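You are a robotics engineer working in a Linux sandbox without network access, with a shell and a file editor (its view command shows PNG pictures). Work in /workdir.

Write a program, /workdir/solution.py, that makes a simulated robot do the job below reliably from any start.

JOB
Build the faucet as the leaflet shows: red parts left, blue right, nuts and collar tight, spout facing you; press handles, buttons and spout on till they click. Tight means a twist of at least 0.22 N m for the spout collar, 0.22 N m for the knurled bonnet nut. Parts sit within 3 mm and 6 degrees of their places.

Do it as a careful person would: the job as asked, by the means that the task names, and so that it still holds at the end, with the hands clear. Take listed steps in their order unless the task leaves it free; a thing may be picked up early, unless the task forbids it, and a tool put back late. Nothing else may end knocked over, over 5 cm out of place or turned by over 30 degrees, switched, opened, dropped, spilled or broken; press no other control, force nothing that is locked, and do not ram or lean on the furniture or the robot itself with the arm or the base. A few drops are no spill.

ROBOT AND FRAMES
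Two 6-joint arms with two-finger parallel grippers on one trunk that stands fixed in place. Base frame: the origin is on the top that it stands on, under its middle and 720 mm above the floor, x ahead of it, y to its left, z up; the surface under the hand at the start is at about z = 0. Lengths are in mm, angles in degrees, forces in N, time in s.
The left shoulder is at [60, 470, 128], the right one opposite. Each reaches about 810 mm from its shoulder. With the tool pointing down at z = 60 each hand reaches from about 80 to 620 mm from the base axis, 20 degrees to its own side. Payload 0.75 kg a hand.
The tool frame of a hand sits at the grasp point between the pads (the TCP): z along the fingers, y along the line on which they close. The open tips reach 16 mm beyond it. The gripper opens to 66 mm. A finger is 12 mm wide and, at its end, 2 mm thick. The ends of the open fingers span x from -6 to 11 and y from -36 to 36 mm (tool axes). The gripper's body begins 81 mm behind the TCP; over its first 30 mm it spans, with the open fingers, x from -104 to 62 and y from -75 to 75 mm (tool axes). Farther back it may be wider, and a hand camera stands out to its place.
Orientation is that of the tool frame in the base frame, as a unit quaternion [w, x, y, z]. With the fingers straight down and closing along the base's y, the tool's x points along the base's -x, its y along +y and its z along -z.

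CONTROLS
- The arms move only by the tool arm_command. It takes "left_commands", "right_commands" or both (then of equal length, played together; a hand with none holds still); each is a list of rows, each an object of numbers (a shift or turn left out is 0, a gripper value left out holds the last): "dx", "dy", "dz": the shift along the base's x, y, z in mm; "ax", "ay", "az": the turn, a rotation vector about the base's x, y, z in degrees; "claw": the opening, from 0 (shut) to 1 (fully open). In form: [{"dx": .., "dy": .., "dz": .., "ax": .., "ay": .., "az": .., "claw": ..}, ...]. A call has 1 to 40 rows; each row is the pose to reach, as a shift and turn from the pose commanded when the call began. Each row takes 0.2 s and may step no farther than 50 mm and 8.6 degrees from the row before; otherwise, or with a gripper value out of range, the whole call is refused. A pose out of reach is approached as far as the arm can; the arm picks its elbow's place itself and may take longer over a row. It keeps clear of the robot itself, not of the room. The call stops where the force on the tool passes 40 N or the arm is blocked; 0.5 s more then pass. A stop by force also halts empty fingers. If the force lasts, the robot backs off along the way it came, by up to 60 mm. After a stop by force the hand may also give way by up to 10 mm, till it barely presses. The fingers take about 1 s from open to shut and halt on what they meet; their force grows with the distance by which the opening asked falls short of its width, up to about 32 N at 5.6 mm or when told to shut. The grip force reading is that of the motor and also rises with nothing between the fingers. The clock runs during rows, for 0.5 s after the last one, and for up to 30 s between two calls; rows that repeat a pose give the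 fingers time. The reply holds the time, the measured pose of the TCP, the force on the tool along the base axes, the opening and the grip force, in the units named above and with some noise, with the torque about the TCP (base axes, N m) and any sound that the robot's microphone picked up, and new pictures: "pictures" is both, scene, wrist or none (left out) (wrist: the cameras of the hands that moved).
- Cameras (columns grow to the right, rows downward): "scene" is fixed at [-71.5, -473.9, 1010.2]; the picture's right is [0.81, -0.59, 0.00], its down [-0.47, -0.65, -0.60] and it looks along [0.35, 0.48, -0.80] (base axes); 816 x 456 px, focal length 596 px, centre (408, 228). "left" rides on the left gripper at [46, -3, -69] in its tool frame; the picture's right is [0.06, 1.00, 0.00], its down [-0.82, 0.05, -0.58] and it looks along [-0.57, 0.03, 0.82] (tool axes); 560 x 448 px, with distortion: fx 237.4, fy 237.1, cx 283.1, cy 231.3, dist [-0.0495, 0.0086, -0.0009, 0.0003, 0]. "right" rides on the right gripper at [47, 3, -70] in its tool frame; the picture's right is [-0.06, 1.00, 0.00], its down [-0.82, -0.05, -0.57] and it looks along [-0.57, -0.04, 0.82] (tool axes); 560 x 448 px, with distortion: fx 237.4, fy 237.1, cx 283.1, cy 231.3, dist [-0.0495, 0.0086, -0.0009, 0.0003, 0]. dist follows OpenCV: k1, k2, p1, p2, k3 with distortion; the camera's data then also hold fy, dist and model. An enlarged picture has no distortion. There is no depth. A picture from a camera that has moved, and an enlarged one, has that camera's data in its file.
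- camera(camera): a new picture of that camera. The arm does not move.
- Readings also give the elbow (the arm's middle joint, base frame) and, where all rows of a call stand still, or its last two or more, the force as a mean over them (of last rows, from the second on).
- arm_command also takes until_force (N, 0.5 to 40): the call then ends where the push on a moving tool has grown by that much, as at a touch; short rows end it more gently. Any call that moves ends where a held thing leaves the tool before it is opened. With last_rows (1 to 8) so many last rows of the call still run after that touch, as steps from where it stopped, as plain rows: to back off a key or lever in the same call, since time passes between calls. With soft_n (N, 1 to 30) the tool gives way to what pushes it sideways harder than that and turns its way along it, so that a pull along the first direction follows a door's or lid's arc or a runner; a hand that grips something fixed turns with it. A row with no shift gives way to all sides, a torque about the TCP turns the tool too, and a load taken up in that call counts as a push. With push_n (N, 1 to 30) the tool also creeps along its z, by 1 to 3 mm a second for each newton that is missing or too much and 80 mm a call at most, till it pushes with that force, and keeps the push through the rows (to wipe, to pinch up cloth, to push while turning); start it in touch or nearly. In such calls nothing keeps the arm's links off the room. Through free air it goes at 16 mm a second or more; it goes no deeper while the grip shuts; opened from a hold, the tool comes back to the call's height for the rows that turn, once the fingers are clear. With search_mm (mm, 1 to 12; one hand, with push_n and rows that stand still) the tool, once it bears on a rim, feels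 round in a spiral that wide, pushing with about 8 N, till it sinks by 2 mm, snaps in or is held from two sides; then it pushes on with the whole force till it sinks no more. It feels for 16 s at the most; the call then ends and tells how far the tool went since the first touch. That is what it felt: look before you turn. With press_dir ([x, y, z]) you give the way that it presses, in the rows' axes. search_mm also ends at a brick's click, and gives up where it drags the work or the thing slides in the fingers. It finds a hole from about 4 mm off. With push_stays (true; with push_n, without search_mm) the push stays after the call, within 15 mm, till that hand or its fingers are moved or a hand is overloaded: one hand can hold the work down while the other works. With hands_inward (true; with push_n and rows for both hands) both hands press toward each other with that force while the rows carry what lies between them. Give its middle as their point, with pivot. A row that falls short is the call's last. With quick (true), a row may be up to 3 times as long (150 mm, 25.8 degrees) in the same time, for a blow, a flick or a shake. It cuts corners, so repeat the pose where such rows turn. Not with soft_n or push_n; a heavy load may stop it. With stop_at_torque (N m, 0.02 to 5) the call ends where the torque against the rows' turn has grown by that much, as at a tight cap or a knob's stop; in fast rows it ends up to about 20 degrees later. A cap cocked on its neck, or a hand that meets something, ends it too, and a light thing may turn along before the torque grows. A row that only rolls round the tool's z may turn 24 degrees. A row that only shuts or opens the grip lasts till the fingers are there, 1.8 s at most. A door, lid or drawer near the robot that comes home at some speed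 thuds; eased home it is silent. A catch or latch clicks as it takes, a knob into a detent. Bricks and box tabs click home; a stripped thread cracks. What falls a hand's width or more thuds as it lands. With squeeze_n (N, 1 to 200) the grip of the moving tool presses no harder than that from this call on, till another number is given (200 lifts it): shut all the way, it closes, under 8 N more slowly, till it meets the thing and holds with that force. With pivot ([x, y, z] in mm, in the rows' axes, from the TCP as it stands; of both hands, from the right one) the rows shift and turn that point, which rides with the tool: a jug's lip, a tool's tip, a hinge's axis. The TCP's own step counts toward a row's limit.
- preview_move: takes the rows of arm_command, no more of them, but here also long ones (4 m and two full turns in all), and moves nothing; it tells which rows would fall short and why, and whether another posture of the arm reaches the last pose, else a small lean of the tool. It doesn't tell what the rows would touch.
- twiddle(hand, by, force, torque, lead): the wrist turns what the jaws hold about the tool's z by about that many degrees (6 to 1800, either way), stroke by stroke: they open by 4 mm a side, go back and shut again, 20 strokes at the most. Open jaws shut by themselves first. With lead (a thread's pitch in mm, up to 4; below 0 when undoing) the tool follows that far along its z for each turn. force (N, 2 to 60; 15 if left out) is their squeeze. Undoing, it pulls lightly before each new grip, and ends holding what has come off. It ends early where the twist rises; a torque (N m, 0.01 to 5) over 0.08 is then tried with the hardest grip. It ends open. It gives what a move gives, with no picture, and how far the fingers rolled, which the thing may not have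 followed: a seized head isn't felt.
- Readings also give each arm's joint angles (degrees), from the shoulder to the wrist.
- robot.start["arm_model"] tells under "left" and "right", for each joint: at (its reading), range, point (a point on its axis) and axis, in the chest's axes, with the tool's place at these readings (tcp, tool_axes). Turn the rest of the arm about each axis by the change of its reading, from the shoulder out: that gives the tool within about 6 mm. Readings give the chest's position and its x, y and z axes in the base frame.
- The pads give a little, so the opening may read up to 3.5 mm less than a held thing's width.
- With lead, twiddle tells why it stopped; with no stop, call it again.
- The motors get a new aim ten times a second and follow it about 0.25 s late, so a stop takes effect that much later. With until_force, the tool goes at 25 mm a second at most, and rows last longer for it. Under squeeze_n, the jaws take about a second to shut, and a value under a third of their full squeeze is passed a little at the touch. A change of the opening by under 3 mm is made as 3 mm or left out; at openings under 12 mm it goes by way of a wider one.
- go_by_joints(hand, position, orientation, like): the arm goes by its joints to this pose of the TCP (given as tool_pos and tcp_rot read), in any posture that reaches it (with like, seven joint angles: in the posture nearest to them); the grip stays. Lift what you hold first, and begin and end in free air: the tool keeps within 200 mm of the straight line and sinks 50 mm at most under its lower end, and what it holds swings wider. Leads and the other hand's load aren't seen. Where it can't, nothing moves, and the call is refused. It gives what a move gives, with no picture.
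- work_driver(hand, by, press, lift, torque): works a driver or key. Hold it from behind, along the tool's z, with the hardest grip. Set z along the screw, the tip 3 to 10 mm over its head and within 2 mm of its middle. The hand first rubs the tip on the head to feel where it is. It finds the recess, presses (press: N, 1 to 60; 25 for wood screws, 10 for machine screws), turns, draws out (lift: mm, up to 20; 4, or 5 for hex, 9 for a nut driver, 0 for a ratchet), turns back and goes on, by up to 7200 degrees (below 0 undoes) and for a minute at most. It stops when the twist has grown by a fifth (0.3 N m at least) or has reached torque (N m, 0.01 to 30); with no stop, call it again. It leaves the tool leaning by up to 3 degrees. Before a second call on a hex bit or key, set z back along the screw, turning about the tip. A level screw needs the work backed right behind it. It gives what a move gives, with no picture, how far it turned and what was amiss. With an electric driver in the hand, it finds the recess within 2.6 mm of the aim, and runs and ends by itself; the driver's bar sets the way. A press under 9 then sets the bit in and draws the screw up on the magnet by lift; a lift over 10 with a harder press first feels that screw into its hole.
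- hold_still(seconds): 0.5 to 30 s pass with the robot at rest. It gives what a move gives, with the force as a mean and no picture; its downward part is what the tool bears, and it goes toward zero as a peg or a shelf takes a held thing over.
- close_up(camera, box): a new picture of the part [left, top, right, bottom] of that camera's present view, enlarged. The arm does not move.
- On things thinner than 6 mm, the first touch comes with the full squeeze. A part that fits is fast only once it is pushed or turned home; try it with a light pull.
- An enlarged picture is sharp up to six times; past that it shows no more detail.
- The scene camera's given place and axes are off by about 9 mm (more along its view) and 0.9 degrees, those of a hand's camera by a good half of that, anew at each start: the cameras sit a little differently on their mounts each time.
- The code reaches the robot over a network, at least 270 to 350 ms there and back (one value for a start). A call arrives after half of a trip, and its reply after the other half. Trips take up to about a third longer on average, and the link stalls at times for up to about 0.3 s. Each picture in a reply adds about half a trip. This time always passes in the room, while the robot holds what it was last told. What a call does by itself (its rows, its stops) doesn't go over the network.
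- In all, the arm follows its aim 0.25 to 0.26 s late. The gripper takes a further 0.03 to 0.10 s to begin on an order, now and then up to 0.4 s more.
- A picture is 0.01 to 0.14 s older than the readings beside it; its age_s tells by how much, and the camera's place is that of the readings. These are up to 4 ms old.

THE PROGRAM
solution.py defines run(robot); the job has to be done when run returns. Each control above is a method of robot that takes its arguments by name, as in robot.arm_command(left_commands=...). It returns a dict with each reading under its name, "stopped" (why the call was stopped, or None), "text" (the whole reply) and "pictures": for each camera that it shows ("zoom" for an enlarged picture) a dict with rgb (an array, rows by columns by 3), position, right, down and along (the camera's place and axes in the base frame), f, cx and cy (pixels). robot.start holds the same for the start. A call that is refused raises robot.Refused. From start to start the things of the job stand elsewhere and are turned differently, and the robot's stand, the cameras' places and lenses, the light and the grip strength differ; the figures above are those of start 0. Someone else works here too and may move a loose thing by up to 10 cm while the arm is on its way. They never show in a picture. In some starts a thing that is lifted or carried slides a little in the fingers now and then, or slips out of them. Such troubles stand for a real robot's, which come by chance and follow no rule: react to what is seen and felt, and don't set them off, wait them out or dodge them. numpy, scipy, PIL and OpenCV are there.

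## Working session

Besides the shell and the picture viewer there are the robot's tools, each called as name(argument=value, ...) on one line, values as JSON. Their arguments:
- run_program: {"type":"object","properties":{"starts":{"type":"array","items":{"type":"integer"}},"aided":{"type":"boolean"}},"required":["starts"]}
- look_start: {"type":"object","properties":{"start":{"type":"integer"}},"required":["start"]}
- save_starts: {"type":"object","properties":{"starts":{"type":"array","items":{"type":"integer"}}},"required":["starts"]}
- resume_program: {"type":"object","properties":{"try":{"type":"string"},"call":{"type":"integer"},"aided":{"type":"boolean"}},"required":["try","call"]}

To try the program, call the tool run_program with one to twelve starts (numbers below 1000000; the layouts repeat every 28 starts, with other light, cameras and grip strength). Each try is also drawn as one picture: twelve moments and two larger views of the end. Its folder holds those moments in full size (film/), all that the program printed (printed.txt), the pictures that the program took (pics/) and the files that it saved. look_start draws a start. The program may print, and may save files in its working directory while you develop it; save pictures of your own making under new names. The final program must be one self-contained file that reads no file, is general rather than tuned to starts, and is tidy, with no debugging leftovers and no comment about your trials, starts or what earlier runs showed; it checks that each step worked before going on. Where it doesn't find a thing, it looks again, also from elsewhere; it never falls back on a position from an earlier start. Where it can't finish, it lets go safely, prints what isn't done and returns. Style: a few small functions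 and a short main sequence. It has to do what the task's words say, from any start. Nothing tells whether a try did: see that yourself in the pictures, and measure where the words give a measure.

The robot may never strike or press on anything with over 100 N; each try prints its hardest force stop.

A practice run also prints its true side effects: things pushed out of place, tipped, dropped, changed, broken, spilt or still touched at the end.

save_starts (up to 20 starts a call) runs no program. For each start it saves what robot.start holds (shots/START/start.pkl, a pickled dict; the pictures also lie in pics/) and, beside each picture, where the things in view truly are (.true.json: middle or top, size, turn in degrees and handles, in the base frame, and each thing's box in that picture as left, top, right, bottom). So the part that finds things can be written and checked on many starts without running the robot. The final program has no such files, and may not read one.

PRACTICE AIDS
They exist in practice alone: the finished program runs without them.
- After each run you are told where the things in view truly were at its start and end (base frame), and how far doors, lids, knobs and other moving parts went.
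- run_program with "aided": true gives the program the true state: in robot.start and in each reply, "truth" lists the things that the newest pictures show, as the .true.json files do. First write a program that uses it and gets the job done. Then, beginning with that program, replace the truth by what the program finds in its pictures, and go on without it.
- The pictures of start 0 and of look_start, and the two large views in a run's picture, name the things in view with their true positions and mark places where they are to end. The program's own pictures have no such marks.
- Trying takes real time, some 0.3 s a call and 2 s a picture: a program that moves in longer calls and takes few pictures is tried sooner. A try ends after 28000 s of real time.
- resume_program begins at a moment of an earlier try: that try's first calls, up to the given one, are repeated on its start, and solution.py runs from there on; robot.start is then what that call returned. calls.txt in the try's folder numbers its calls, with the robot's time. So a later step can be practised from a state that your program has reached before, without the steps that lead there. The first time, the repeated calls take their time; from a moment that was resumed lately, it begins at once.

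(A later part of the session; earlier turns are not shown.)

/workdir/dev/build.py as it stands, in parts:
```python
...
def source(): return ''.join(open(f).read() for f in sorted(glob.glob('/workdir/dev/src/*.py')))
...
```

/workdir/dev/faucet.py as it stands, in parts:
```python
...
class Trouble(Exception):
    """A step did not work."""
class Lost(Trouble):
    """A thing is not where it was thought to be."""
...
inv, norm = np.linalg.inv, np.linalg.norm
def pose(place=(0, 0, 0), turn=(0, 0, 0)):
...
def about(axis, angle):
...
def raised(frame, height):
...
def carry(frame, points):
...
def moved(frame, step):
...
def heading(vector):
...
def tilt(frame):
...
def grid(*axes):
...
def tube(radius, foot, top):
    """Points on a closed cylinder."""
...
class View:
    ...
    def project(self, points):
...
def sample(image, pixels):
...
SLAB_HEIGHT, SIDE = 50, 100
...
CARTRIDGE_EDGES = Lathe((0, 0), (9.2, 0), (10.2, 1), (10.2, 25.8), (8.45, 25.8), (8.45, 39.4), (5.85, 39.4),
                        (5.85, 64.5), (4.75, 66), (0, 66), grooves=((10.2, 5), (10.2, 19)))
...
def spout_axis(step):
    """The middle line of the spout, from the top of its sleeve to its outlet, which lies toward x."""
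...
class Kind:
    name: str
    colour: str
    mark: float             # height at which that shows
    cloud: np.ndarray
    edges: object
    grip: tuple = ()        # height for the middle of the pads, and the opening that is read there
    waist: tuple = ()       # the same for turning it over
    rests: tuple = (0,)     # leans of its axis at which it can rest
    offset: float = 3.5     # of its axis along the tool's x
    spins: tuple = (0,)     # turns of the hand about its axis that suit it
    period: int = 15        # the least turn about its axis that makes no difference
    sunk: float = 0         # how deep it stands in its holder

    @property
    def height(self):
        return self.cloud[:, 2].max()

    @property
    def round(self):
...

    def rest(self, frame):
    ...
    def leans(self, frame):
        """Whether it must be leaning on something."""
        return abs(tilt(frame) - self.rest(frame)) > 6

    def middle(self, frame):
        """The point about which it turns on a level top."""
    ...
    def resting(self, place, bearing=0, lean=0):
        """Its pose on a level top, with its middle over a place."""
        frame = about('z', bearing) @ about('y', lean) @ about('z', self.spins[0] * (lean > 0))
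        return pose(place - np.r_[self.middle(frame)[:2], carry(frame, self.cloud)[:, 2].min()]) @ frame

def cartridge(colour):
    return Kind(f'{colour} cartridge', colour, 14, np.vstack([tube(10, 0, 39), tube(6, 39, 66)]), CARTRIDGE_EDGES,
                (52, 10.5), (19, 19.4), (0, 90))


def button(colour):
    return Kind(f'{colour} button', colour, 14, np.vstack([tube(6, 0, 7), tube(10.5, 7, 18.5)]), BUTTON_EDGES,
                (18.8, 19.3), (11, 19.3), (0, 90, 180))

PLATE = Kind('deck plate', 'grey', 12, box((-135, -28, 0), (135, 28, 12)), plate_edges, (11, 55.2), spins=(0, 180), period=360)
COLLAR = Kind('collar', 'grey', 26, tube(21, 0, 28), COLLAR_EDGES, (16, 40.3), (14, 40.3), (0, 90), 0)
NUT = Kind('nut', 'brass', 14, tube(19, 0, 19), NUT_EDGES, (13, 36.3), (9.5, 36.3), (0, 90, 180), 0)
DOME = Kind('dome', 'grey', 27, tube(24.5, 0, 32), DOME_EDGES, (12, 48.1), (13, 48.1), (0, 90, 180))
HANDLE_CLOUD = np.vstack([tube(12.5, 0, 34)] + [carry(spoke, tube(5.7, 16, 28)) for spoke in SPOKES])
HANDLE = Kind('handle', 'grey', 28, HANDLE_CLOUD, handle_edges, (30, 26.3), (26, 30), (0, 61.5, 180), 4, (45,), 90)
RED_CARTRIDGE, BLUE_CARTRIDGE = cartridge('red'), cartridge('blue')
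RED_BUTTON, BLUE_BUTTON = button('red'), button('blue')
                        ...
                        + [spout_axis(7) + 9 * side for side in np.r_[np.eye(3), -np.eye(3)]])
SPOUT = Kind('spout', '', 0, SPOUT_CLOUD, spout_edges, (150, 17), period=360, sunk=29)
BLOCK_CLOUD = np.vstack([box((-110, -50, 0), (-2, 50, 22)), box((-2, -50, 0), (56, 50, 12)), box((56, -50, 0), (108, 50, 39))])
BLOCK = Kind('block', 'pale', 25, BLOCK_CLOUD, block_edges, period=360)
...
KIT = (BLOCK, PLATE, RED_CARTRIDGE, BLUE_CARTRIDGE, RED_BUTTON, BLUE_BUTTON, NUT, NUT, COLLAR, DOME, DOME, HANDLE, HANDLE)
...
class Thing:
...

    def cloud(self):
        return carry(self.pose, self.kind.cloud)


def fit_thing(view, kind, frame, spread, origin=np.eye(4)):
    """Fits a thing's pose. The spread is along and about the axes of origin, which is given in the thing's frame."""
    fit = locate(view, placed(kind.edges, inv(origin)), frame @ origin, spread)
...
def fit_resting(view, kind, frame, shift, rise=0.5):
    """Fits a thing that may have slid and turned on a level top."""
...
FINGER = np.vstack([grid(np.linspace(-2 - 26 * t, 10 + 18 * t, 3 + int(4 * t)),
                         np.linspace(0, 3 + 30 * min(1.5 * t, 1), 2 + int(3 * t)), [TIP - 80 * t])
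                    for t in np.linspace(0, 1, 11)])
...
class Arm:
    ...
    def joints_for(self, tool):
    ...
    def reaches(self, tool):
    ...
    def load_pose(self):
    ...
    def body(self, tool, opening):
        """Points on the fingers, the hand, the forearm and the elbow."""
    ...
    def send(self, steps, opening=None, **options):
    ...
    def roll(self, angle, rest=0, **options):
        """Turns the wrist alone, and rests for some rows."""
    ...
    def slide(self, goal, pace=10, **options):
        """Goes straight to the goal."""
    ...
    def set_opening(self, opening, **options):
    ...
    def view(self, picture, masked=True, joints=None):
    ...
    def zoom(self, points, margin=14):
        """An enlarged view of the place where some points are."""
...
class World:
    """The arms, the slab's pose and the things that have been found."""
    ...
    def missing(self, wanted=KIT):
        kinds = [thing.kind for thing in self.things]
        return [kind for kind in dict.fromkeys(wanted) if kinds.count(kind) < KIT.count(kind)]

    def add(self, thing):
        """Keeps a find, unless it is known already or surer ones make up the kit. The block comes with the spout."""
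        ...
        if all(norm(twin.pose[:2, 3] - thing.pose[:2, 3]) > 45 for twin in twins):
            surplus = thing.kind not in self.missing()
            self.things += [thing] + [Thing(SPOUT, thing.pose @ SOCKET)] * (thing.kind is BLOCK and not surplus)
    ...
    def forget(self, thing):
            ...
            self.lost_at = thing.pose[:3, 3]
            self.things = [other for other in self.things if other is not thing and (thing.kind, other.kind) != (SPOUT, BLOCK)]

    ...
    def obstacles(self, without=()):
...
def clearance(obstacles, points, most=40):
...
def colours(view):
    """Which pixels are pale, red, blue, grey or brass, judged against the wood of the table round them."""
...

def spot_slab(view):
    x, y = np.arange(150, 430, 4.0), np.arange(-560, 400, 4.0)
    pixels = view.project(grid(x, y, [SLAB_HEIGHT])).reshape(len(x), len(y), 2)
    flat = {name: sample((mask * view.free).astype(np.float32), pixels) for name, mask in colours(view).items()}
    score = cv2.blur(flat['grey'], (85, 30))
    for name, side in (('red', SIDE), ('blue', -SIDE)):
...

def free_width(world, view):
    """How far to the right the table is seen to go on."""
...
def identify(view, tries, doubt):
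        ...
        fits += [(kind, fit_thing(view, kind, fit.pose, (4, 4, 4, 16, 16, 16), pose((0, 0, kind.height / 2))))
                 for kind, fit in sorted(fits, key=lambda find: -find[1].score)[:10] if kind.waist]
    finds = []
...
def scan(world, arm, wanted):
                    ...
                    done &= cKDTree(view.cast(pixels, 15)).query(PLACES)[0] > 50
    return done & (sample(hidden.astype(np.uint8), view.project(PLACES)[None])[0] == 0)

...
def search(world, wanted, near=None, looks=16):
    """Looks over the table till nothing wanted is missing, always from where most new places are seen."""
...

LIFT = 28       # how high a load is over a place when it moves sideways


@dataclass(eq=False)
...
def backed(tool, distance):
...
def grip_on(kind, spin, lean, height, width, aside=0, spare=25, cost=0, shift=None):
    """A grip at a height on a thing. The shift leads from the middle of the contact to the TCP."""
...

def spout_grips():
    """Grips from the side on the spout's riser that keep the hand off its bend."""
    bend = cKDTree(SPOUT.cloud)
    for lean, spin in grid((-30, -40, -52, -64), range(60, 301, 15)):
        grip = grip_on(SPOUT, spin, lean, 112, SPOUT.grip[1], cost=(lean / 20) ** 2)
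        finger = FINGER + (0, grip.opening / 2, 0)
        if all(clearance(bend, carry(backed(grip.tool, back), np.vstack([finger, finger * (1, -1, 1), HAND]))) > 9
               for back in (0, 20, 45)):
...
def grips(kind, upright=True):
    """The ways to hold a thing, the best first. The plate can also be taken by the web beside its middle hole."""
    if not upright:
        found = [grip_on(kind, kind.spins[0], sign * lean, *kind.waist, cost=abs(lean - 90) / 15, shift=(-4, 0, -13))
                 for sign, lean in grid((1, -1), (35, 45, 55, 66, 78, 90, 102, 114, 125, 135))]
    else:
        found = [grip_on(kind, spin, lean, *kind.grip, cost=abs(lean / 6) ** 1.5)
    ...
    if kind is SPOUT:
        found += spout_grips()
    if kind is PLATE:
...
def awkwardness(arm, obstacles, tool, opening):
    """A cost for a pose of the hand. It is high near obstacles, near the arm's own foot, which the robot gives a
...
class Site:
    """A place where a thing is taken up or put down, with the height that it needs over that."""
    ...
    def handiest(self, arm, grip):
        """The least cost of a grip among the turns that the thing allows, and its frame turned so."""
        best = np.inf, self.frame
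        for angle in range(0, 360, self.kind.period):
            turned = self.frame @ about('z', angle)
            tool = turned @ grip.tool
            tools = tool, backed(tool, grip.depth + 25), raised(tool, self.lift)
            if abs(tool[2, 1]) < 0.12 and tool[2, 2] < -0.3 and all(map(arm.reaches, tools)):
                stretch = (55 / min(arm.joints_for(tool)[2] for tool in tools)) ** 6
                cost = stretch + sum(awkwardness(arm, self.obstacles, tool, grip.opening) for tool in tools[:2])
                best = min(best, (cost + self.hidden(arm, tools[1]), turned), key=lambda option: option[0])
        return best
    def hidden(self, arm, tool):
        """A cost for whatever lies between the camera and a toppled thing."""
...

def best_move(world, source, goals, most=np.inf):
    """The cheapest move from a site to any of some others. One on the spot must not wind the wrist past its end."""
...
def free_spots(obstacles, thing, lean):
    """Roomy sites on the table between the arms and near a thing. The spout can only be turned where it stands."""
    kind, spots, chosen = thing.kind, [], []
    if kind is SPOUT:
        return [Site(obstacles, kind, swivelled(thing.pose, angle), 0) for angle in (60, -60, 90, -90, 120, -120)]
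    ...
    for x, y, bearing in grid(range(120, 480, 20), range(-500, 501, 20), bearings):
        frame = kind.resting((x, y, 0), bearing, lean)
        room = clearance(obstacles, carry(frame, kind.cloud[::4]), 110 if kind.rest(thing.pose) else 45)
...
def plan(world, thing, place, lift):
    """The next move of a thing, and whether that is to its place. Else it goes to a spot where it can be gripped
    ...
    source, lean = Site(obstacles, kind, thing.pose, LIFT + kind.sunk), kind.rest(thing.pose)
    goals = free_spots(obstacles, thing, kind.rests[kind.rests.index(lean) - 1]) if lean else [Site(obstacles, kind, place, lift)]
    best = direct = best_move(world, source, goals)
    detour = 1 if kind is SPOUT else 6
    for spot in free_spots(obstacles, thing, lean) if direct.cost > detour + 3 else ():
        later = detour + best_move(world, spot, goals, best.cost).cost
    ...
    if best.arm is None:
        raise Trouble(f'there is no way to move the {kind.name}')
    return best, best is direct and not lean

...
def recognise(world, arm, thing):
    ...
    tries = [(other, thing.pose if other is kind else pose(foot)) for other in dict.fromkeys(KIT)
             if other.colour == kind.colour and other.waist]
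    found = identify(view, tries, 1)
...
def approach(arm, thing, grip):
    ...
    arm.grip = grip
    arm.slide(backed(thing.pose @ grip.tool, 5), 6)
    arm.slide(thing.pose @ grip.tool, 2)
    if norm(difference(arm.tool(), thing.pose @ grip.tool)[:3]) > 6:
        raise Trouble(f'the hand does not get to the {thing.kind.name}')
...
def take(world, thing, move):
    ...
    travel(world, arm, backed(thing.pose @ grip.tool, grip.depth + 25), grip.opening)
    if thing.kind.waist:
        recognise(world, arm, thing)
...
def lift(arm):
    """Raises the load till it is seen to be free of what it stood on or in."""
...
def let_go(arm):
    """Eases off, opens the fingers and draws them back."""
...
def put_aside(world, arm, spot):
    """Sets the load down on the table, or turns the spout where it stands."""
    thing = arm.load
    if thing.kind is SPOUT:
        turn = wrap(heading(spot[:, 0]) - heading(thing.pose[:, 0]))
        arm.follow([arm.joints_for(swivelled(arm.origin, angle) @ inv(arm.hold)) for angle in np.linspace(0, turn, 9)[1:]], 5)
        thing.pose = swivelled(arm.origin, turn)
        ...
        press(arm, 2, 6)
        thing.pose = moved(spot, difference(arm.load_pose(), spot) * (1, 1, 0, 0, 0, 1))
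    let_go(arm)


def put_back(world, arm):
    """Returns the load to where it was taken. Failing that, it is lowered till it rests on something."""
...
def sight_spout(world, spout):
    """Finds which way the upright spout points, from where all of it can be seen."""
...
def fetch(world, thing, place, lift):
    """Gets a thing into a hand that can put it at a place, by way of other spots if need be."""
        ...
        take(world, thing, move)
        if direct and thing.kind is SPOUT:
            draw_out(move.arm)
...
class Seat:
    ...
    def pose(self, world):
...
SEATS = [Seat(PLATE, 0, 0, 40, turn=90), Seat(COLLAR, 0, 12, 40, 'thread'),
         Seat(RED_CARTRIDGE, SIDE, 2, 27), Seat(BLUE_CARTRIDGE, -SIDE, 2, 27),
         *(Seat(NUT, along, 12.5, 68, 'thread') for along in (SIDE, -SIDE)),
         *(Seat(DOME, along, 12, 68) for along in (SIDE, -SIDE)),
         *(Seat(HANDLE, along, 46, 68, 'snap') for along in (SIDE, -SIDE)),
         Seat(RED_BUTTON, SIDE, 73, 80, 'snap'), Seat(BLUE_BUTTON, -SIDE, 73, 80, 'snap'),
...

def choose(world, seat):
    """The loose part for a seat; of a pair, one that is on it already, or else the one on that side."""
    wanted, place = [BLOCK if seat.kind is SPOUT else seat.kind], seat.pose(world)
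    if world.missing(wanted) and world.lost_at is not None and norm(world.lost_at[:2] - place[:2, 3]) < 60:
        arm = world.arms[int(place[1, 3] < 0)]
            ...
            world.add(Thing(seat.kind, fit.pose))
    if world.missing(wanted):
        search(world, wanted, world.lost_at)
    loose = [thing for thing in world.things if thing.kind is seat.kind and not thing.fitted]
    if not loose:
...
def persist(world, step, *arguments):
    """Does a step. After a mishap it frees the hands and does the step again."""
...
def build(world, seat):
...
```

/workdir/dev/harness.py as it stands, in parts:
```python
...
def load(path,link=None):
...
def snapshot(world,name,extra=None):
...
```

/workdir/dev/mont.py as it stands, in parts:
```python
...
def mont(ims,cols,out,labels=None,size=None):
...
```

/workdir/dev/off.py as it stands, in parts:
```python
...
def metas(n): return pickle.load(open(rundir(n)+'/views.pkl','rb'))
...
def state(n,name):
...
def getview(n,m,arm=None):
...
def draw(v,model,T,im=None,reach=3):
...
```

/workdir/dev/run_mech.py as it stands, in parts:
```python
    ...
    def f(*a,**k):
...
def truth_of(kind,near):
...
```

View /workdir/out/s.jpg

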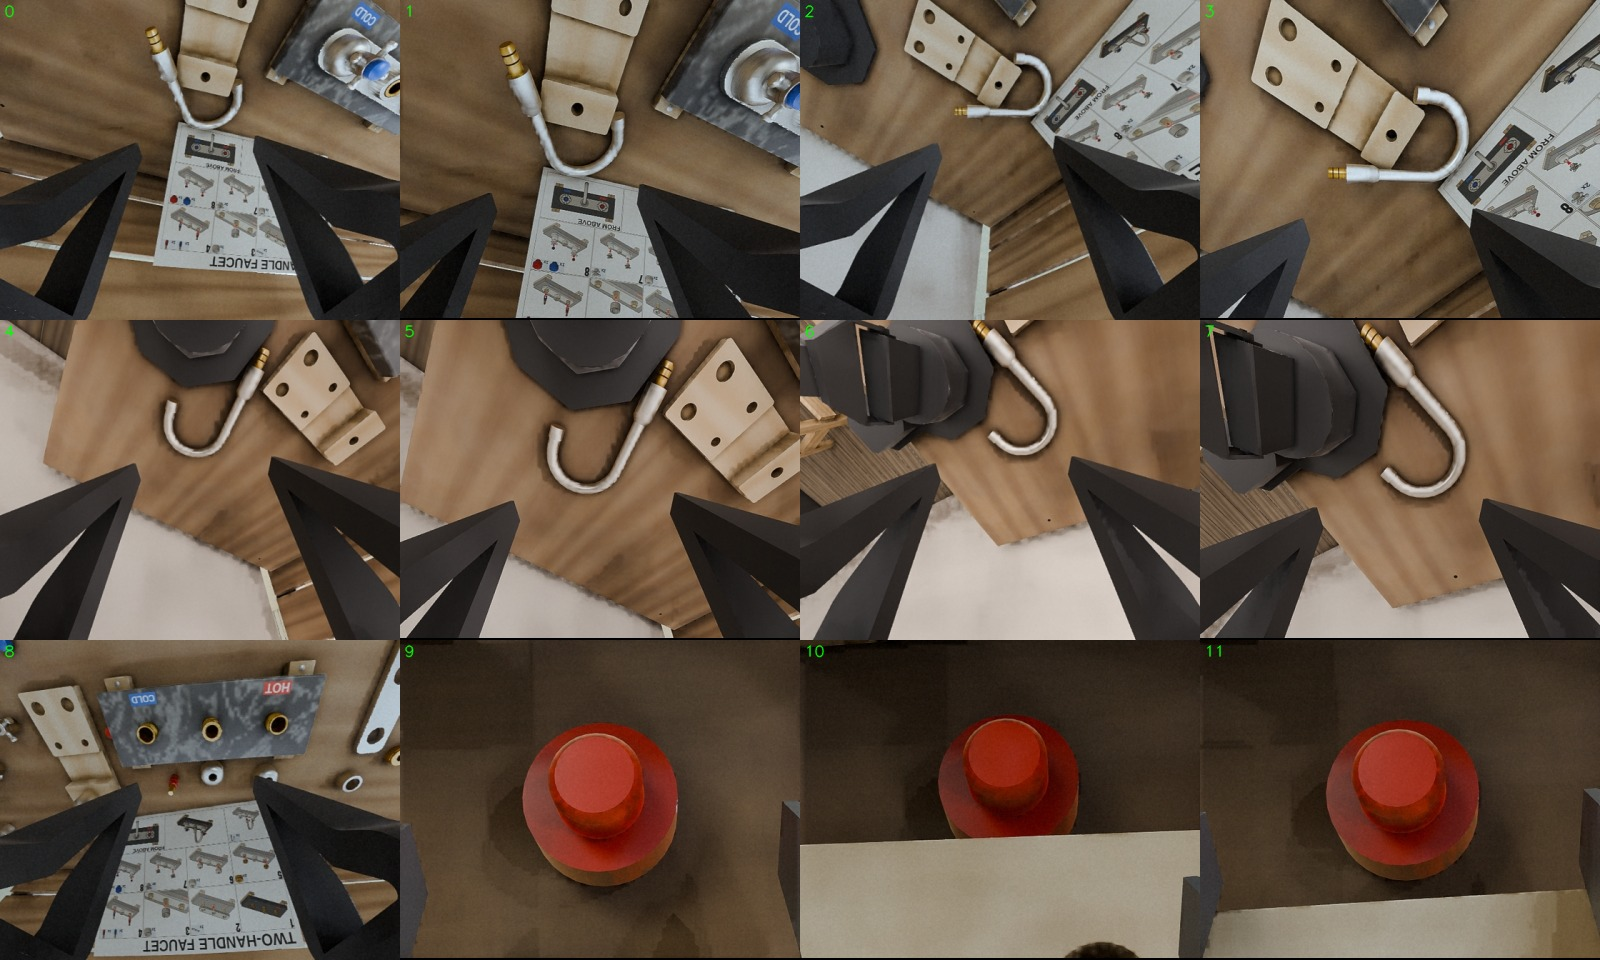

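```bash
cd /workdir; cp -r dev/src dev/src_v8; cat > /tmp/e.py <<'E'
import sys; sys.path.insert(0,'dev'); from ed import sub
sub('c',"""    waist: tuple = ()       # the same for turning it over
    rests: tuple = (0,)     # leans of its axis at which it can rest
""","""    waists: tuple = ()      # the same for turning it over, each with the leans of the hand that it allows
    rests: tuple = (0,)     # leans of its axis at which it can rest
""")
sub('c',"""    sunk: float = 0         # how deep it stands in its holder
""","""    roll: float = 0         # its turn about its axis when it lies
    sunk: float = 0         # how deep it stands in its holder
""")
sub('c',"""        \"\"\"Whether it must be leaning on something.\"\"\"
        return abs(tilt(frame) - self.rest(frame)) > 6
""","""        \"\"\"Whether it must be leaning on something, or lies too unevenly to tell.\"\"\"
        return abs(tilt(frame) - self.rest(frame)) > 6 or self is SPOUT and self.rest(frame) > 0
""")
sub('c',"about('z', self.spins[0] * (lean > 0))","about('z', self.roll * (lean != 0))")
sub('c',"""def cartridge(colour):
    return Kind(f'{colour} cartridge', colour, 14, np.vstack([tube(10, 0, 39), tube(6, 39, 66)]), CARTRIDGE_EDGES,
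                (52, 10.5), (19, 19.4), (0, 90))
""","""ASKEW = 35, 45, 55, 66, 78, 90, 102, 114, 125, 135, 157, 180


def cartridge(colour):
    return Kind(f'{colour} cartridge', colour, 14, np.vstack([tube(10, 0, 39), tube(6, 39, 66)]), CARTRIDGE_EDGES,
                (52, 10.5), [(19, 19.4, ASKEW), (50, 10.5, ASKEW)], (0, 90))
""")
sub('c',"(18.8, 19.3), (11, 19.3), (0, 90, 180))","(18.8, 19.3), [(11, 19.3, ASKEW)], (0, 90, 180))")
sub('c',"(16, 40.3), (14, 40.3), (0, 90), 0)","(16, 40.3), [(14, 40.3, ASKEW)], (0, 90), 0)")
sub('c',"(13, 36.3), (9.5, 36.3), (0, 90, 180), 0)","(13, 36.3), [(9.5, 36.3, ASKEW)], (0, 90, 180), 0)")
sub('c',"(12, 48.1), (13, 48.1), (0, 90, 180))","(12, 48.1), [(13, 48.1, ASKEW)], (0, 90, 180))")
sub('c',"handle_edges, (30, 26.3), (26, 30), (0, 61.5, 180), 4, (45,), 90)","handle_edges, (30, 27.3),\n              [(26, 30, (12, 24, 34, 45)), (10, 24.6, (125, 135, 157, 180))], (0, 61.5, 180), 4, (45,), 90, 45)")
sub('c',"(150, 17), period=360, sunk=29)","(150, 17), rests=(0, 90), period=360, roll=90, sunk=29)")
sub('c',"""    def cloud(self):
        return carry(self.pose, self.kind.cloud)
""","""    def cloud(self):
        return carry(self.pose, self.kind.cloud)

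    def in_hole(self):
        return self.kind.sunk and not self.kind.rest(self.pose)
""")
sub('e',"if kinds.count(kind) < KIT.count(kind)]","if kinds.count(kind) < max(KIT.count(kind), 1)]")
sub('e',"surplus = thing.kind not in self.missing()","surplus = not self.missing([thing.kind])")
sub('e',"if other is not thing and (thing.kind, other.kind) != (SPOUT, BLOCK)]","if other is not thing]")
sub('g',"[:10] if kind.waist]","[:10] if kind.waists]")
sub('g','''def spot_slab(view):
    x, y = np.arange(150, 430, 4.0), np.arange(-560, 400, 4.0)
    pixels = view.project(grid(x, y, [SLAB_HEIGHT])).reshape(len(x), len(y), 2)
    flat = {name: sample((mask * view.free).astype(np.float32), pixels) for name, mask in colours(view).items()}
''','''def colour_maps(view, x, y, height):
    """The colours of a view as seen from straight above, on a grid at a height."""
    pixels = view.project(grid(x, y, [height])).reshape(len(x), len(y), 2)
    return {name: sample((mask * view.free).astype(np.float32), pixels) for name, mask in colours(view).items()}


def spot_slab(view):
    x, y = np.arange(150, 430, 4.0), np.arange(-560, 400, 4.0)
    flat = colour_maps(view, x, y, SLAB_HEIGHT)
''')
sub('g','''def free_width(world, view):''','''def spot_spout(view):
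    """The pose of a lying spout that best follows a narrow grey band."""
    x, y, finds = np.arange(-60, 700, 4.0), np.arange(-900, 800, 4.0), []
    grey = colour_maps(view, x, y, 14)['grey']
    band = cv2.GaussianBlur(grey, (0, 0), 1.5) - cv2.GaussianBlur(grey, (0, 0), 5)
    for bearing, lean in grid(range(0, 360, 8), (90, -90)):
        frame = SPOUT.resting((0, 0, 0), bearing, lean)
        cells = np.round(carry(frame, np.r_[grid([0], [0], (34, 48, 62)), spout_axis(14)])[:, :2] / -4).astype(int)
        score = sum(np.roll(band, cell, (0, 1)) for cell in cells)
        row, column = np.unravel_index(score.argmax(), score.shape)
        finds.append((score.max(), pose((x[row], y[column], 0)) @ frame))
    return max(finds, key=lambda find: find[0])[1]


def free_width(world, view):''')
sub('g','''    return done & (sample(hidden''','''    if SPOUT in world.missing(wanted):
        guess = spot_spout(view)
        fit = fit_resting(arm.zoom(carry(guess, SPOUT.cloud), 25), SPOUT, guess, 12)
        if fit.share > 0.45:
            world.add(Thing(SPOUT, fit.pose))
    return done & (sample(hidden''')
sub('h','''LIFT = 28       # how high a load is over a place when it moves sideways
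''','''LIFT = 28       # how high a load is over a place when it moves sideways
RASH = 70       # the cost from which a move would hit something
''')
sub('h','''    if not upright:
        found = [grip_on(kind, kind.spins[0], sign * lean, *kind.waist, cost=abs(lean - 90) / 15, shift=(-4, 0, -13))
                 for sign, lean in grid((1, -1), (35, 45, 55, 66, 78, 90, 102, 114, 125, 135))]
''','''    if kind.waists and not upright:
        found = [grip_on(kind, kind.roll, sign * lean, height, width, 0, 25 - 12 * narrow,
                         min(abs(lean - 90), 180 - lean) / 15 + 2 * rank + 3 * narrow, (-4, 0, -13))
                 for rank, (height, width, leans) in enumerate(kind.waists)
                 for sign, lean, narrow in grid((1, -1), leans, (0, 1))]
''')
sub('h','''        best = np.inf, self.frame
        for angle in range(0, 360, self.kind.period):
            turned = self.frame @ about('z', angle)
            tool = turned @ grip.tool
            tools = tool, backed(tool, grip.depth + 25), raised(tool, self.lift)
            if abs(tool[2, 1]) < 0.12 and tool[2, 2] < -0.3 and all(map(arm.reaches, tools)):
                stretch = (55 / min(arm.joints_for(tool)[2] for tool in tools)) ** 6
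                cost = stretch + sum(awkwardness(arm, self.obstacles, tool, grip.opening) for tool in tools[:2])
''','''        best, turns = (np.inf, self.frame), [self.frame @ about('z', angle) for angle in range(0, 360, self.kind.period)]
        for turned in sorted(turns, key=lambda turned: abs(turned[2] @ grip.tool[:, 1])):
            tool = turned @ grip.tool
            tools, slant = (tool, backed(tool, grip.depth + 25), raised(tool, self.lift)), (7 * tool[2, 1]) ** 2
            if slant < min(best[0], 15) and tool[2, 2] < -0.3 and all(map(arm.reaches, tools)):
                stretch = (55 / min(arm.joints_for(tool)[2] for tool in tools)) ** 6
                cost = slant + stretch + sum(awkwardness(arm, self.obstacles, tool, grip.opening) for tool in tools[:2])
''')
sub('h',"def best_move(world, source, goals, most=np.inf):","def best_move(world, source, goals, most=RASH):")
sub('h','''near a thing. The spout can only be turned where it stands."""
    kind, spots, chosen = thing.kind, [], []
    if kind is SPOUT:''','''near a thing. In its hole it can only be turned."""
    kind, spots, chosen = thing.kind, [], []
    if thing.in_hole():''')
sub('h',"kind.resting((x, y, 0), bearing, lean)","kind.resting((x, y, 0), bearing, np.copysign(lean, thing.pose[2, 1]))")
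sub('h','''    goals = free_spots(obstacles, thing, kind.rests[kind.rests.index(lean) - 1]) if lean else [Site(obstacles, kind, place, lift)]
    best = direct = best_move(world, source, goals)
    detour = 1 if kind is SPOUT else 6
''','''    final = kind is SPOUT or not lean
    goals = [Site(obstacles, kind, place, lift)] if final else free_spots(obstacles, thing, max(lean - 90, 0))
    best = direct = best_move(world, source, goals)
    detour = 1 if thing.in_hole() else 6
''')
sub('h','''        raise Trouble(f'there is no way to move the {kind.name}')
    return best, best is direct and not lean''','''        raise Lost(thing, 'cannot be gripped where it seems to be')
    return best, best is direct and final''')
sub('i',"kind.colour and other.waist]","kind.colour and other.waists]")
sub('i',"    if thing.kind.waist:","    if thing.kind.waists:")
sub('i','''    arm.slide(backed(thing.pose @ grip.tool, 5), 6)
    arm.slide(thing.pose @ grip.tool, 2)
''','''    if not arm.slide(backed(thing.pose @ grip.tool, 5), 6)['stopped']:
        arm.slide(thing.pose @ grip.tool, 2)
''')
sub('i','''    thing = arm.load
    if thing.kind is SPOUT:
        turn''','''    thing, kind = arm.load, arm.load.kind
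    if thing.in_hole():
        turn''')
sub('i','''(1, 1, 0, 0, 0, 1))
    let_go(arm)''','''(1, 1, 0, 0, 0, 1))
        if kind.rest(spot) != round(tilt(spot), 1):
            thing.pose = kind.resting(kind.middle(thing.pose) * (1, 1, 0), heading(spot[:, 2]), kind.rest(spot))
    let_go(arm)''')
sub('i','''        if thing.kind is SPOUT:
            sight_spout(world, thing)
        move''','''        if thing.in_hole():
            sight_spout(world, thing)
        move''')
sub('i',"if direct and thing.kind is SPOUT:","if direct and thing.in_hole():")
sub('j','''def choose(world, seat):
    """The loose part for a seat; of a pair, one that is on it already, or else the one on that side."""
    wanted, place = [BLOCK if seat.kind is SPOUT else seat.kind], seat.pose(world)
''','''def look_in_block(world):
    """Finds the block anew, and the spout if that still stands in it."""
    world.things = [thing for thing in world.things if thing.kind is not BLOCK]
    search(world, [BLOCK], world.lost_at)
    for spout in [thing for thing in world.things if thing.kind is SPOUT]:
        try:
            sight_spout(world, spout)
        except Lost:
            world.things.remove(spout)


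def choose(world, seat):
    """The loose part for a seat; of a pair, one that is on it already, or else the one on that side."""
    wanted, place = [seat.kind], seat.pose(world)
''')
sub('j','''    if world.missing(wanted):
        search(world, wanted, world.lost_at)
''','''    if SPOUT in world.missing(wanted):
        look_in_block(world)
    if world.missing(wanted):
        search(world, wanted, world.lost_at)
''')
E
python3 /tmp/e.py; cat > /tmp/a.py <<'E'
from off import *
ims=[];lab=[]
for r in ('42:122','42:129'):
    M=metas(r); a=[m for m in M if m['tag']=='spoutlying'][:4]
    tr=[t for t in a[0]['truth'] if 'gooseneck' in t['name']][0]; print(tr['centre'],tr['yaw'],tr['tilt'])
    for w,z in zip(a[::2],a[1::2]):
        v=getview(r,w); t0=time.time(); g=spot_spout(v); t1=time.time()-t0
        vz=getview(r,z); f=fit_resting(vz,SPOUT,g,12); f2=fit_resting(vz,SPOUT,f.pose,6)
        for f_ in (f,f2): print(r,'%.1fs'%t1,carry(g,(53,0,109)),carry(f_.pose,(53,0,109)),'tilt %.0f roll %.0f'%(tilt(f_.pose),np.degrees(np.arcsin(f_.pose[2,0]))),f_.share,f_.count)
        ims+=[draw(v,spout_edges,g),draw(vz,spout_edges,f.pose)]; lab+=['guess','fit %.2f'%f.share]
mont(ims,4,'out/s.jpg',lab,(440,352))
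E
dev/py /tmp/a.py
```

```text
[414.0, -301.0, 34.0] 75.0 103
42:122 0.2s [ 421.76 -307.54   13.92] [ 429.81 -296.34   26.26] tilt 108 roll -5 0.40860215053763443 114
42:122 0.2s [ 421.76 -307.54   13.92] [ 429.17 -296.44   28.24] tilt 108 roll -5 0.40714285714285714 114
42:122 0.1s [ 421.76 -307.54   13.92] [ 418.92 -303.91   29.07] tilt 101 roll -8 0.4927536231884058 136
42:122 0.1s [ 421.76 -307.54   13.92] [ 418.88 -303.81   29.08] tilt 101 roll -9 0.47101449275362317 130
[149.0, -572.0, 12.0] 93.0 92
42:129 0.1s [ 156.52 -568.6    13.92] [ 153.06 -569.14   11.24] tilt 91 roll 0 0.5905511811023622 150
42:129 0.1s [ 156.52 -568.6    13.92] [ 153.11 -569.01   11.16] tilt 91 roll 1 0.6062992125984252 154
42:129 0.1s [ 156.52 -568.6    13.92] [ 153.   -568.79   11.26] tilt 92 roll 0 0.569811320754717 151
42:129 0.1s [ 156.52 -568.6    13.92] [ 153.04 -568.83   11.29] tilt 92 roll 0 0.6226415094339622 165
```

View /workdir/out/s.jpg

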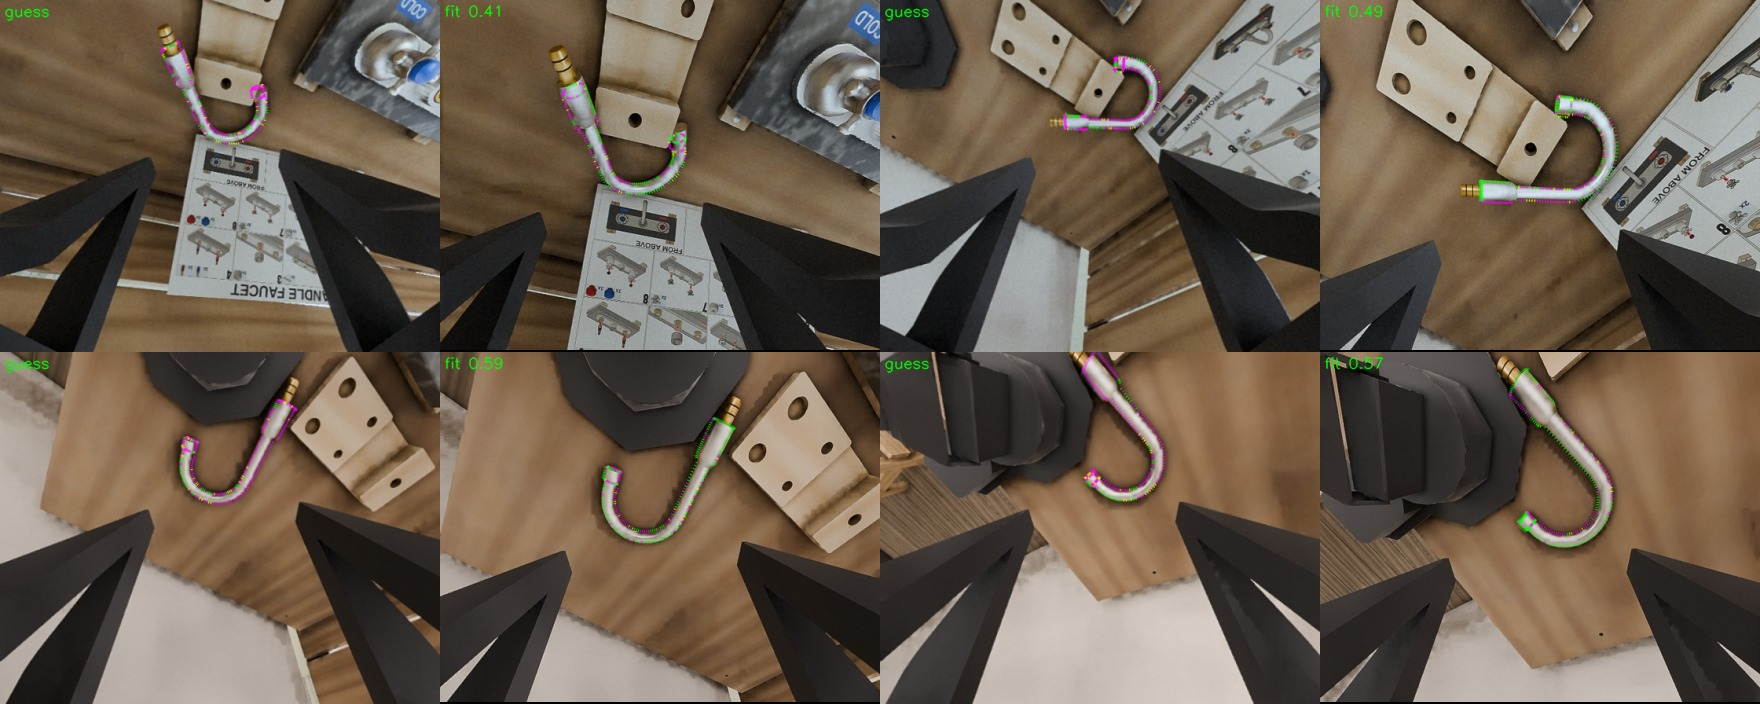

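```bash
cd /workdir; cat > /tmp/a.py <<'E'
from off import *
import plans
sh=[]
for r in ('42:122','42:129','42:117'):
    M=metas(r)
    for m in [m for m in M if m['tag']=='scan' and 'dist' in m['pic']][:9]:
        v=getview(r,m); g=spot_spout(v); sh.append(fit_resting(v,SPOUT,g,12).share)
print(np.sort(sh).round(2))
def show(w,t,seat):
    for a in w.arms: a.tried=[]
    for n in range(5):
        t0=time.time()
        try: m,direct=plan(w,t,seat.pose(w),seat.entry-seat.home+28)
        except Trouble as e: print('  FAIL',e,'%.0fs'%(time.time()-t0)); break
        T=m.source@m.grip.tool
        print('  ',t.kind.name,m.arm.side,'cost %.1f lean %.0f open %.0f h %.0f slant %.2f'%(m.cost,180-tilt(m.grip.tool),m.grip.opening,m.grip.pads[2,3],T[2,1]),m.goal[:3,3].round(),'tilt %.0f'%tilt(m.goal),'%.0fs'%(time.time()-t0),flush=True)
        t.pose=m.goal
        if t.kind.rest(t.pose)!=round(tilt(t.pose),1): t.pose=t.kind.resting(t.kind.middle(t.pose)*(1,1,0),heading(t.pose[:,2]),t.kind.rest(t.pose))
        if direct: break
for r in ('42:122','42:129'):
    w=state(r,'spoutdrop'); M=metas(r); a=[m for m in M if m['tag']=='spoutlying'][2:4]
    f=fit_resting(getview(r,a[1]),SPOUT,spot_spout(getview(r,a[0])),12)
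    t=[t for t in w.things if t.kind is SPOUT][0]; t.pose=f.pose; print(r); show(w,t,SEATS[-1])
for r,s,kind,place,b,lean,seat in (('42:130','1',RED_CARTRIDGE,(264,-427,0),199,90,2),('42:115','2',BLUE_CARTRIDGE,(143,-565,0),207,90,3),('42:117','7',HANDLE,(417,-34,0),-59,61.5,8),('42:112','7',HANDLE,(431,-392,0),0,180,8),('42:122','9',RED_BUTTON,(297,-234,0),0,180,10)):
    w=state(r,s); t=min([t for t in w.things if t.kind is kind and not t.fitted],key=lambda t:norm(t.pose[:3,3]-place)); t.pose=kind.resting(place,b,lean); print(r); show(w,t,SEATS[seat])
E
dev/py /tmp/a.py
```

```text
[0.11 0.12 0.13 0.15 0.16 0.21 0.21 0.22 0.22 0.23 0.23 0.25 0.25 0.26 0.26 0.28 0.28 0.29 0.29 0.33 0.34 0.37 0.37 0.37 0.38 0.39 0.4 ]
42:122
  FAIL the spout cannot be gripped where it seems to be 4s
42:129
   spout right cost 33.1 lean 52 open 42 h 112 slant -0.01 [377. 237.  14.] tilt 90 3s
   spout left cost 16.7 lean 52 open 42 h 112 slant 0.26 [ 288. -188.   61.] tilt 0 3s
42:130
   red cartridge right cost 29.0 lean 78 open 24 h 50 slant 0.26 [180. 113.  10.] tilt 90 58s
   red cartridge right cost 5.9 lean 45 open 44 h 19 slant 0.00 [ 120. -180.    0.] tilt 0 14s
   red cartridge right cost 0.1 lean 0 open 36 h 52 slant 0.00 [ 287. -138.   52.] tilt 0 0s
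42:115
   blue cartridge right cost 56.5 lean 114 open 32 h 19 slant -0.50 [317.  57.  10.] tilt 90 60s
   blue cartridge left cost 5.3 lean 45 open 44 h 19 slant 0.00 [260. 380.   0.] tilt 0 9s
   blue cartridge left cost 6.7 lean 0 open 36 h 52 slant 0.00 [200.   0.   0.] tilt 0 2s
   blue cartridge right cost 0.4 lean 0 open 36 h 52 slant 0.00 [ 286. -340.   52.] tilt 0 0s
42:117
   handle right cost 14.6 lean 45 open 55 h 26 slant 0.00 [ 420. -460.    0.] tilt 0 5s
   handle right cost 11.1 lean 0 open 52 h 30 slant 0.00 [120.  40.   0.] tilt 0 2s
   handle left cost 2.4 lean 0 open 52 h 30 slant 0.00 [232. 213.  96.] tilt 0 0s
42:112
   handle right cost 6.8 lean 125 open 50 h 10 slant -0.00 [ 397. -460.   24.] tilt 90 2s
   handle right cost 42.4 lean 45 open 55 h 26 slant 0.00 [ 300. -480.    0.] tilt 0 6s
   handle right cost 8.4 lean 0 open 52 h 30 slant 0.00 [120.  60.   0.] tilt 0 2s
   handle left cost 1.1 lean 0 open 52 h 30 slant 0.00 [282. 162.  96.] tilt 0 0s
42:122
   red button right cost 21.0 lean 157 open 44 h 11 slant 0.00 [ 120. -240.   18.] tilt 180 55s
   red button right cost 5.6 lean 135 open 44 h 11 slant -0.00 [120. 191.  10.] tilt 90 6s
   red button left cost 7.1 lean 45 open 44 h 11 slant 0.00 [220. 320.   0.] tilt 0 12s
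   red button left cost 0.7 lean 0 open 44 h 19 slant 0.00 [292.  61. 123.] tilt 0 0s
```

```bash
cd /workdir; cat > /tmp/e.py <<'E'
import sys; sys.path.insert(0,'dev'); from ed import sub
sub('h','''def spout_grips():
    """Grips from the side on the spout's riser that keep the hand off its bend."""
    bend = cKDTree(SPOUT.cloud)
    for lean, spin in grid((-30, -40, -52, -64), range(60, 301, 15)):
        grip = grip_on(SPOUT, spin, lean, 112, SPOUT.grip[1], cost=(lean / 20) ** 2)
        finger = FINGER + (0, grip.opening / 2, 0)
''','''def spout_grips(upright):
    """Grips from the side on the spout's riser that keep the hand off its bend."""
    bend, spins = cKDTree(SPOUT.cloud), range(60, 301, 15)
    for lean, spin, along, narrow in (grid((-30, -40, -52, -64), spins, [0], [0]) if upright else
                                      grid((-40, -52, -64, -78, -90, -110, 70, 90, 110), spins, (0, 16, 32, -22), (0, 1))):
        cost = (lean / 20) ** 2 if upright else abs(along) / 6 + 3 * narrow
        grip = grip_on(SPOUT, spin, lean, 112 + along, SPOUT.grip[1], 0, 25 - 12 * narrow, cost)
        finger = FINGER + (0, 21, 0)
''')
sub('h',"found += spout_grips()","found += spout_grips(upright)")
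sub('g',"        if fit.share > 0.45:\n            world.add(Thing(SPOUT","        if fit.share > 0.4:\n            world.add(Thing(SPOUT")
E
python3 /tmp/e.py; cat > /tmp/a.py <<'E'
from off import *
import plans
def show(w,t,seat,N=5):
    for a in w.arms: a.tried=[]
    for n in range(N):
        t0=time.time()
        try: m,direct=plan(w,t,seat.pose(w),seat.entry-seat.home+28)
        except Trouble as e: print('  FAIL',e,'%.0fs'%(time.time()-t0)); break
        T=m.source@m.grip.tool; ob=w.obstacles([t]); S=Site(ob,t.kind,m.source,28); G=Site(ob,t.kind,m.goal,28)
        print('  ',t.kind.name,m.arm.side,'cost %.1f (%.1f hid %.1f, %.1f) lean %.0f open %.0f h %.0f slant %.2f'%(m.cost,S.handiest(m.arm,m.grip)[0],S.hidden(m.arm,backed(T,m.grip.depth+25)),G.handiest(m.arm,m.grip)[0],180-tilt(m.grip.tool),m.grip.opening,m.grip.pads[2,3],T[2,1]),m.goal[:3,3].round(),'tilt %.0f'%tilt(m.goal),'%.0fs'%(time.time()-t0),flush=True)
        t.pose=m.goal
        if t.kind.rest(t.pose)!=round(tilt(t.pose),1) and not direct: t.pose=t.kind.resting(t.kind.middle(t.pose)*(1,1,0),heading(t.pose[:,2]),t.kind.rest(t.pose))
        if direct: break
if __name__=='__main__':
  print(len(grips(SPOUT,False)))
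  for r in ('42:122','42:129'):
    w=state(r,'spoutdrop'); M=metas(r); a=[m for m in M if m['tag']=='spoutlying'][2:4]
    f=fit_resting(getview(r,a[1]),SPOUT,spot_spout(getview(r,a[0])),12)
    t=[t for t in w.things if t.kind is SPOUT][0]; t.pose=f.pose; print(r); show(w,t,SEATS[-1])
  for r,s,kind,place,b,lean,seat in (('42:117','7',HANDLE,(417,-34,0),-59,61.5,8),('42:112','7',HANDLE,(431,-392,0),0,180,8)):
    w=state(r,s); t=min([t for t in w.things if t.kind is kind and not t.fitted],key=lambda t:norm(t.pose[:3,3]-place)); t.pose=kind.resting(place,b,lean); print(r); show(w,t,SEATS[seat])
E
cp /tmp/a.py dev/showplan.py; dev/py /tmp/a.py
```

```text
841
42:122
   spout right cost 16.1 (4.4 hid 1.4, 0.9) lean 110 open 42 h 128 slant -0.14 [ 243. -423.   14.] tilt 90 26s
   spout right cost 2.1 (0.6 hid 0.0, 1.5) lean 52 open 42 h 112 slant -0.00 [292. -39.  61.] tilt 0 0s
42:129
   spout right cost 15.3 (1.0 hid 0.0, 2.2) lean 52 open 42 h 112 slant -0.01 [317. 237.  14.] tilt 90 22s
   spout left cost 6.1 (0.8 hid 0.0, 2.1) lean 64 open 42 h 128 slant -0.00 [ 288. -188.   61.] tilt 0 1s
42:117
   handle right cost 14.6 (10.9 hid 0.0, 0.7) lean 45 open 55 h 26 slant 0.00 [ 420. -460.    0.] tilt 0 5s
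   handle right cost 11.1 (0.1 hid 0.0, 2.6) lean 0 open 52 h 30 slant 0.00 [120.  40.   0.] tilt 0 2s
   handle left cost 2.4 (2.3 hid 0.0, 0.1) lean 0 open 52 h 30 slant 0.00 [232. 213.  96.] tilt 0 0s
42:112
   handle right cost 6.8 (2.3 hid 0.0, 0.2) lean 125 open 50 h 10 slant -0.00 [ 397. -460.   24.] tilt 90 2s
   handle right cost 42.4 (39.3 hid 0.0, 0.1) lean 45 open 55 h 26 slant 0.00 [ 300. -480.    0.] tilt 0 6s
   handle right cost 8.4 (0.3 hid 0.0, 0.9) lean 0 open 52 h 30 slant 0.00 [120.  60.   0.] tilt 0 2s
   handle left cost 1.1 (1.0 hid 0.0, 0.1) lean 0 open 52 h 30 slant 0.00 [282. 162.  96.] tilt 0 0s
```

```bash
cd /workdir; cat > /tmp/a.py <<'E'
from off import *
from showplan import show
w=state('42:112','7'); t=min([t for t in w.things if t.kind is HANDLE and not t.fitted],key=lambda t:norm(t.pose[:3,3]-(431,-392,0))); t.pose=HANDLE.resting((431,-392,0),0,180)
show(w,t,SEATS[8],1)
print([(x.kind.name,x.pose[:3,3].round().tolist(),round(heading(x.pose[:,0]))) for x in w.things if not x.fitted])
ob=w.obstacles([t]); print(clearance(ob,t.cloud(),200))
m,_=plan(w,t,SEATS[8].pose(w),50); T=m.source@m.grip.tool; print(T,m.arm.joints_for(T))
P=m.arm.body(T,m.grip.opening); g=ob.query(P)[0]; i=np.argsort(g)[:6]; print(g[i],P[i],i,len(FINGER)*2,P[:,2].min())
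E
dev/py /tmp/a.py
```

```text
   handle right cost 6.8 (2.3 hid 0.0, 0.2) lean 125 open 50 h 10 slant -0.00 [ 397. -460.   24.] tilt 90 4s
[('leaflet', [521.0, 113.0, -0.0], -2), ('red button', [217.0, -367.0, 0.0], 0), ('blue button', [452.0, -242.0, 0.0], 0), ('handle', [395.0, -460.0, 11.0], -116), ('handle', [169.0, -36.0, 0.0], -29), ('block', [275.0, -234.0, 1.0], -31), ('spout', [346.0, -276.0, 10.0], -121)]
106.52702040153537
[[  -0.96    0.      0.28  372.23]
 [   0.      1.      0.   -460.  ]
 [  -0.28    0.     -0.96   36.92]
 [   0.      0.      0.      1.  ]] [  1.24  -4.95 137.52  -0.1   31.23   1.41]
[13.22 17.43 21.32 24.33 25.57 25.65] [[ 309.74 -384.    135.22]
 [ 312.77 -384.    124.99]
 [ 309.74 -397.82  135.22]
 [ 312.77 -397.82  124.99]
 [ 322.78 -384.    139.08]
 [ 315.8  -384.    114.77]] [546 547 542 543 498 548] 342 18.7417176828632
```

```bash
cd /workdir; cat > /tmp/e.py <<'E'
import sys; sys.path.insert(0,'dev'); from ed import sub
sub('c',"(10, 24.6, (125, 135, 157, 180))]","(8, 24.6, ASKEW[5:])]")
sub('i',"        if kind.rest(spot) != round(tilt(spot), 1):\n","        if kind is HANDLE and kind.leans(spot):\n")
sub('j',"""        except Trouble as trouble:
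            if isinstance""","""        except MISHAPS as trouble:
            if isinstance""")
sub('j',"""    except Trouble as trouble:
        print(f'Giving up""","""    except MISHAPS as trouble:
        print(f'Giving up""")
sub('j',"contextlib.suppress(Trouble)","contextlib.suppress(*MISHAPS)")
sub('a','''        self.thing = thing

''','''        self.thing = thing


MISHAPS = Trouble, ValueError, IndexError, cv2.error       # the last three when a picture gives nothing to work on

''')
E
python3 /tmp/e.py; cat > dev/body_drop2.py <<'E'
import os
AIDED=True
START=int(os.getcwd().split('start')[-1]) if 'start' in os.getcwd() else 0
rng=np.random.default_rng(START); DROP=[0]
def drop(w,s):
    F.lift(s); a=rng.random()*6.3; k=s.load.kind; up=rng.choice([rng.random()*86,86])
    turn=rng.random()*8 if k in(SPOUT,PLATE) else 25+rng.random()*35
    if k is not SPOUT: up=86
    goal=moved(s.tool(),np.r_[0,0,up,turn*np.cos(a),turn*np.sin(a),0])
    s.slide(goal if s.reaches(goal) and clearance(w.obstacles([s.load]),s.body(goal,66))>15 else raised(s.tool(),up),20)
    at=s.load_pose()[:3,3]; s.set_opening(66); s.send([np.zeros(6)]*12); s.set_opening(0)
    tr=truth_of(k,at); dbg('DROPPED',k.name,'turn %.0f'%turn,at,'truth',tr)
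    raise Trouble('dropped on purpose')
_hover=F.hover
def hover2(w,s,place):
    if DROP[0]: DROP[0]=0; drop(w,s)
    return _hover(w,s,place)
F.hover=hover2
def trial(w,seat):
    thing=choose(w,seat); m=fetch(w,thing,seat.pose(w),50)
    if DROP[0]: DROP[0]=0; drop(w,m.arm)
    put_back(w,m.arm)
def main(R):
    w=World(R)
    persist(w,survey); H.snapshot(w,'surveyed')
    for i in (8,9,12):
        try:
            DROP[0]=1
            if i==12: build(w,SEATS[i])
            else: persist(w,trial,SEATS[i])
            H.snapshot(w,str(i)); dbg('DONE',SEATS[i].kind.name); print('DONE',i)
        except Trouble as t: F.print('GIVING UP',t)
    persist(w,finish)
E
cp dev/body_drop2.py /tmp/body.py; dev/mk
```

```text
(no output)
```

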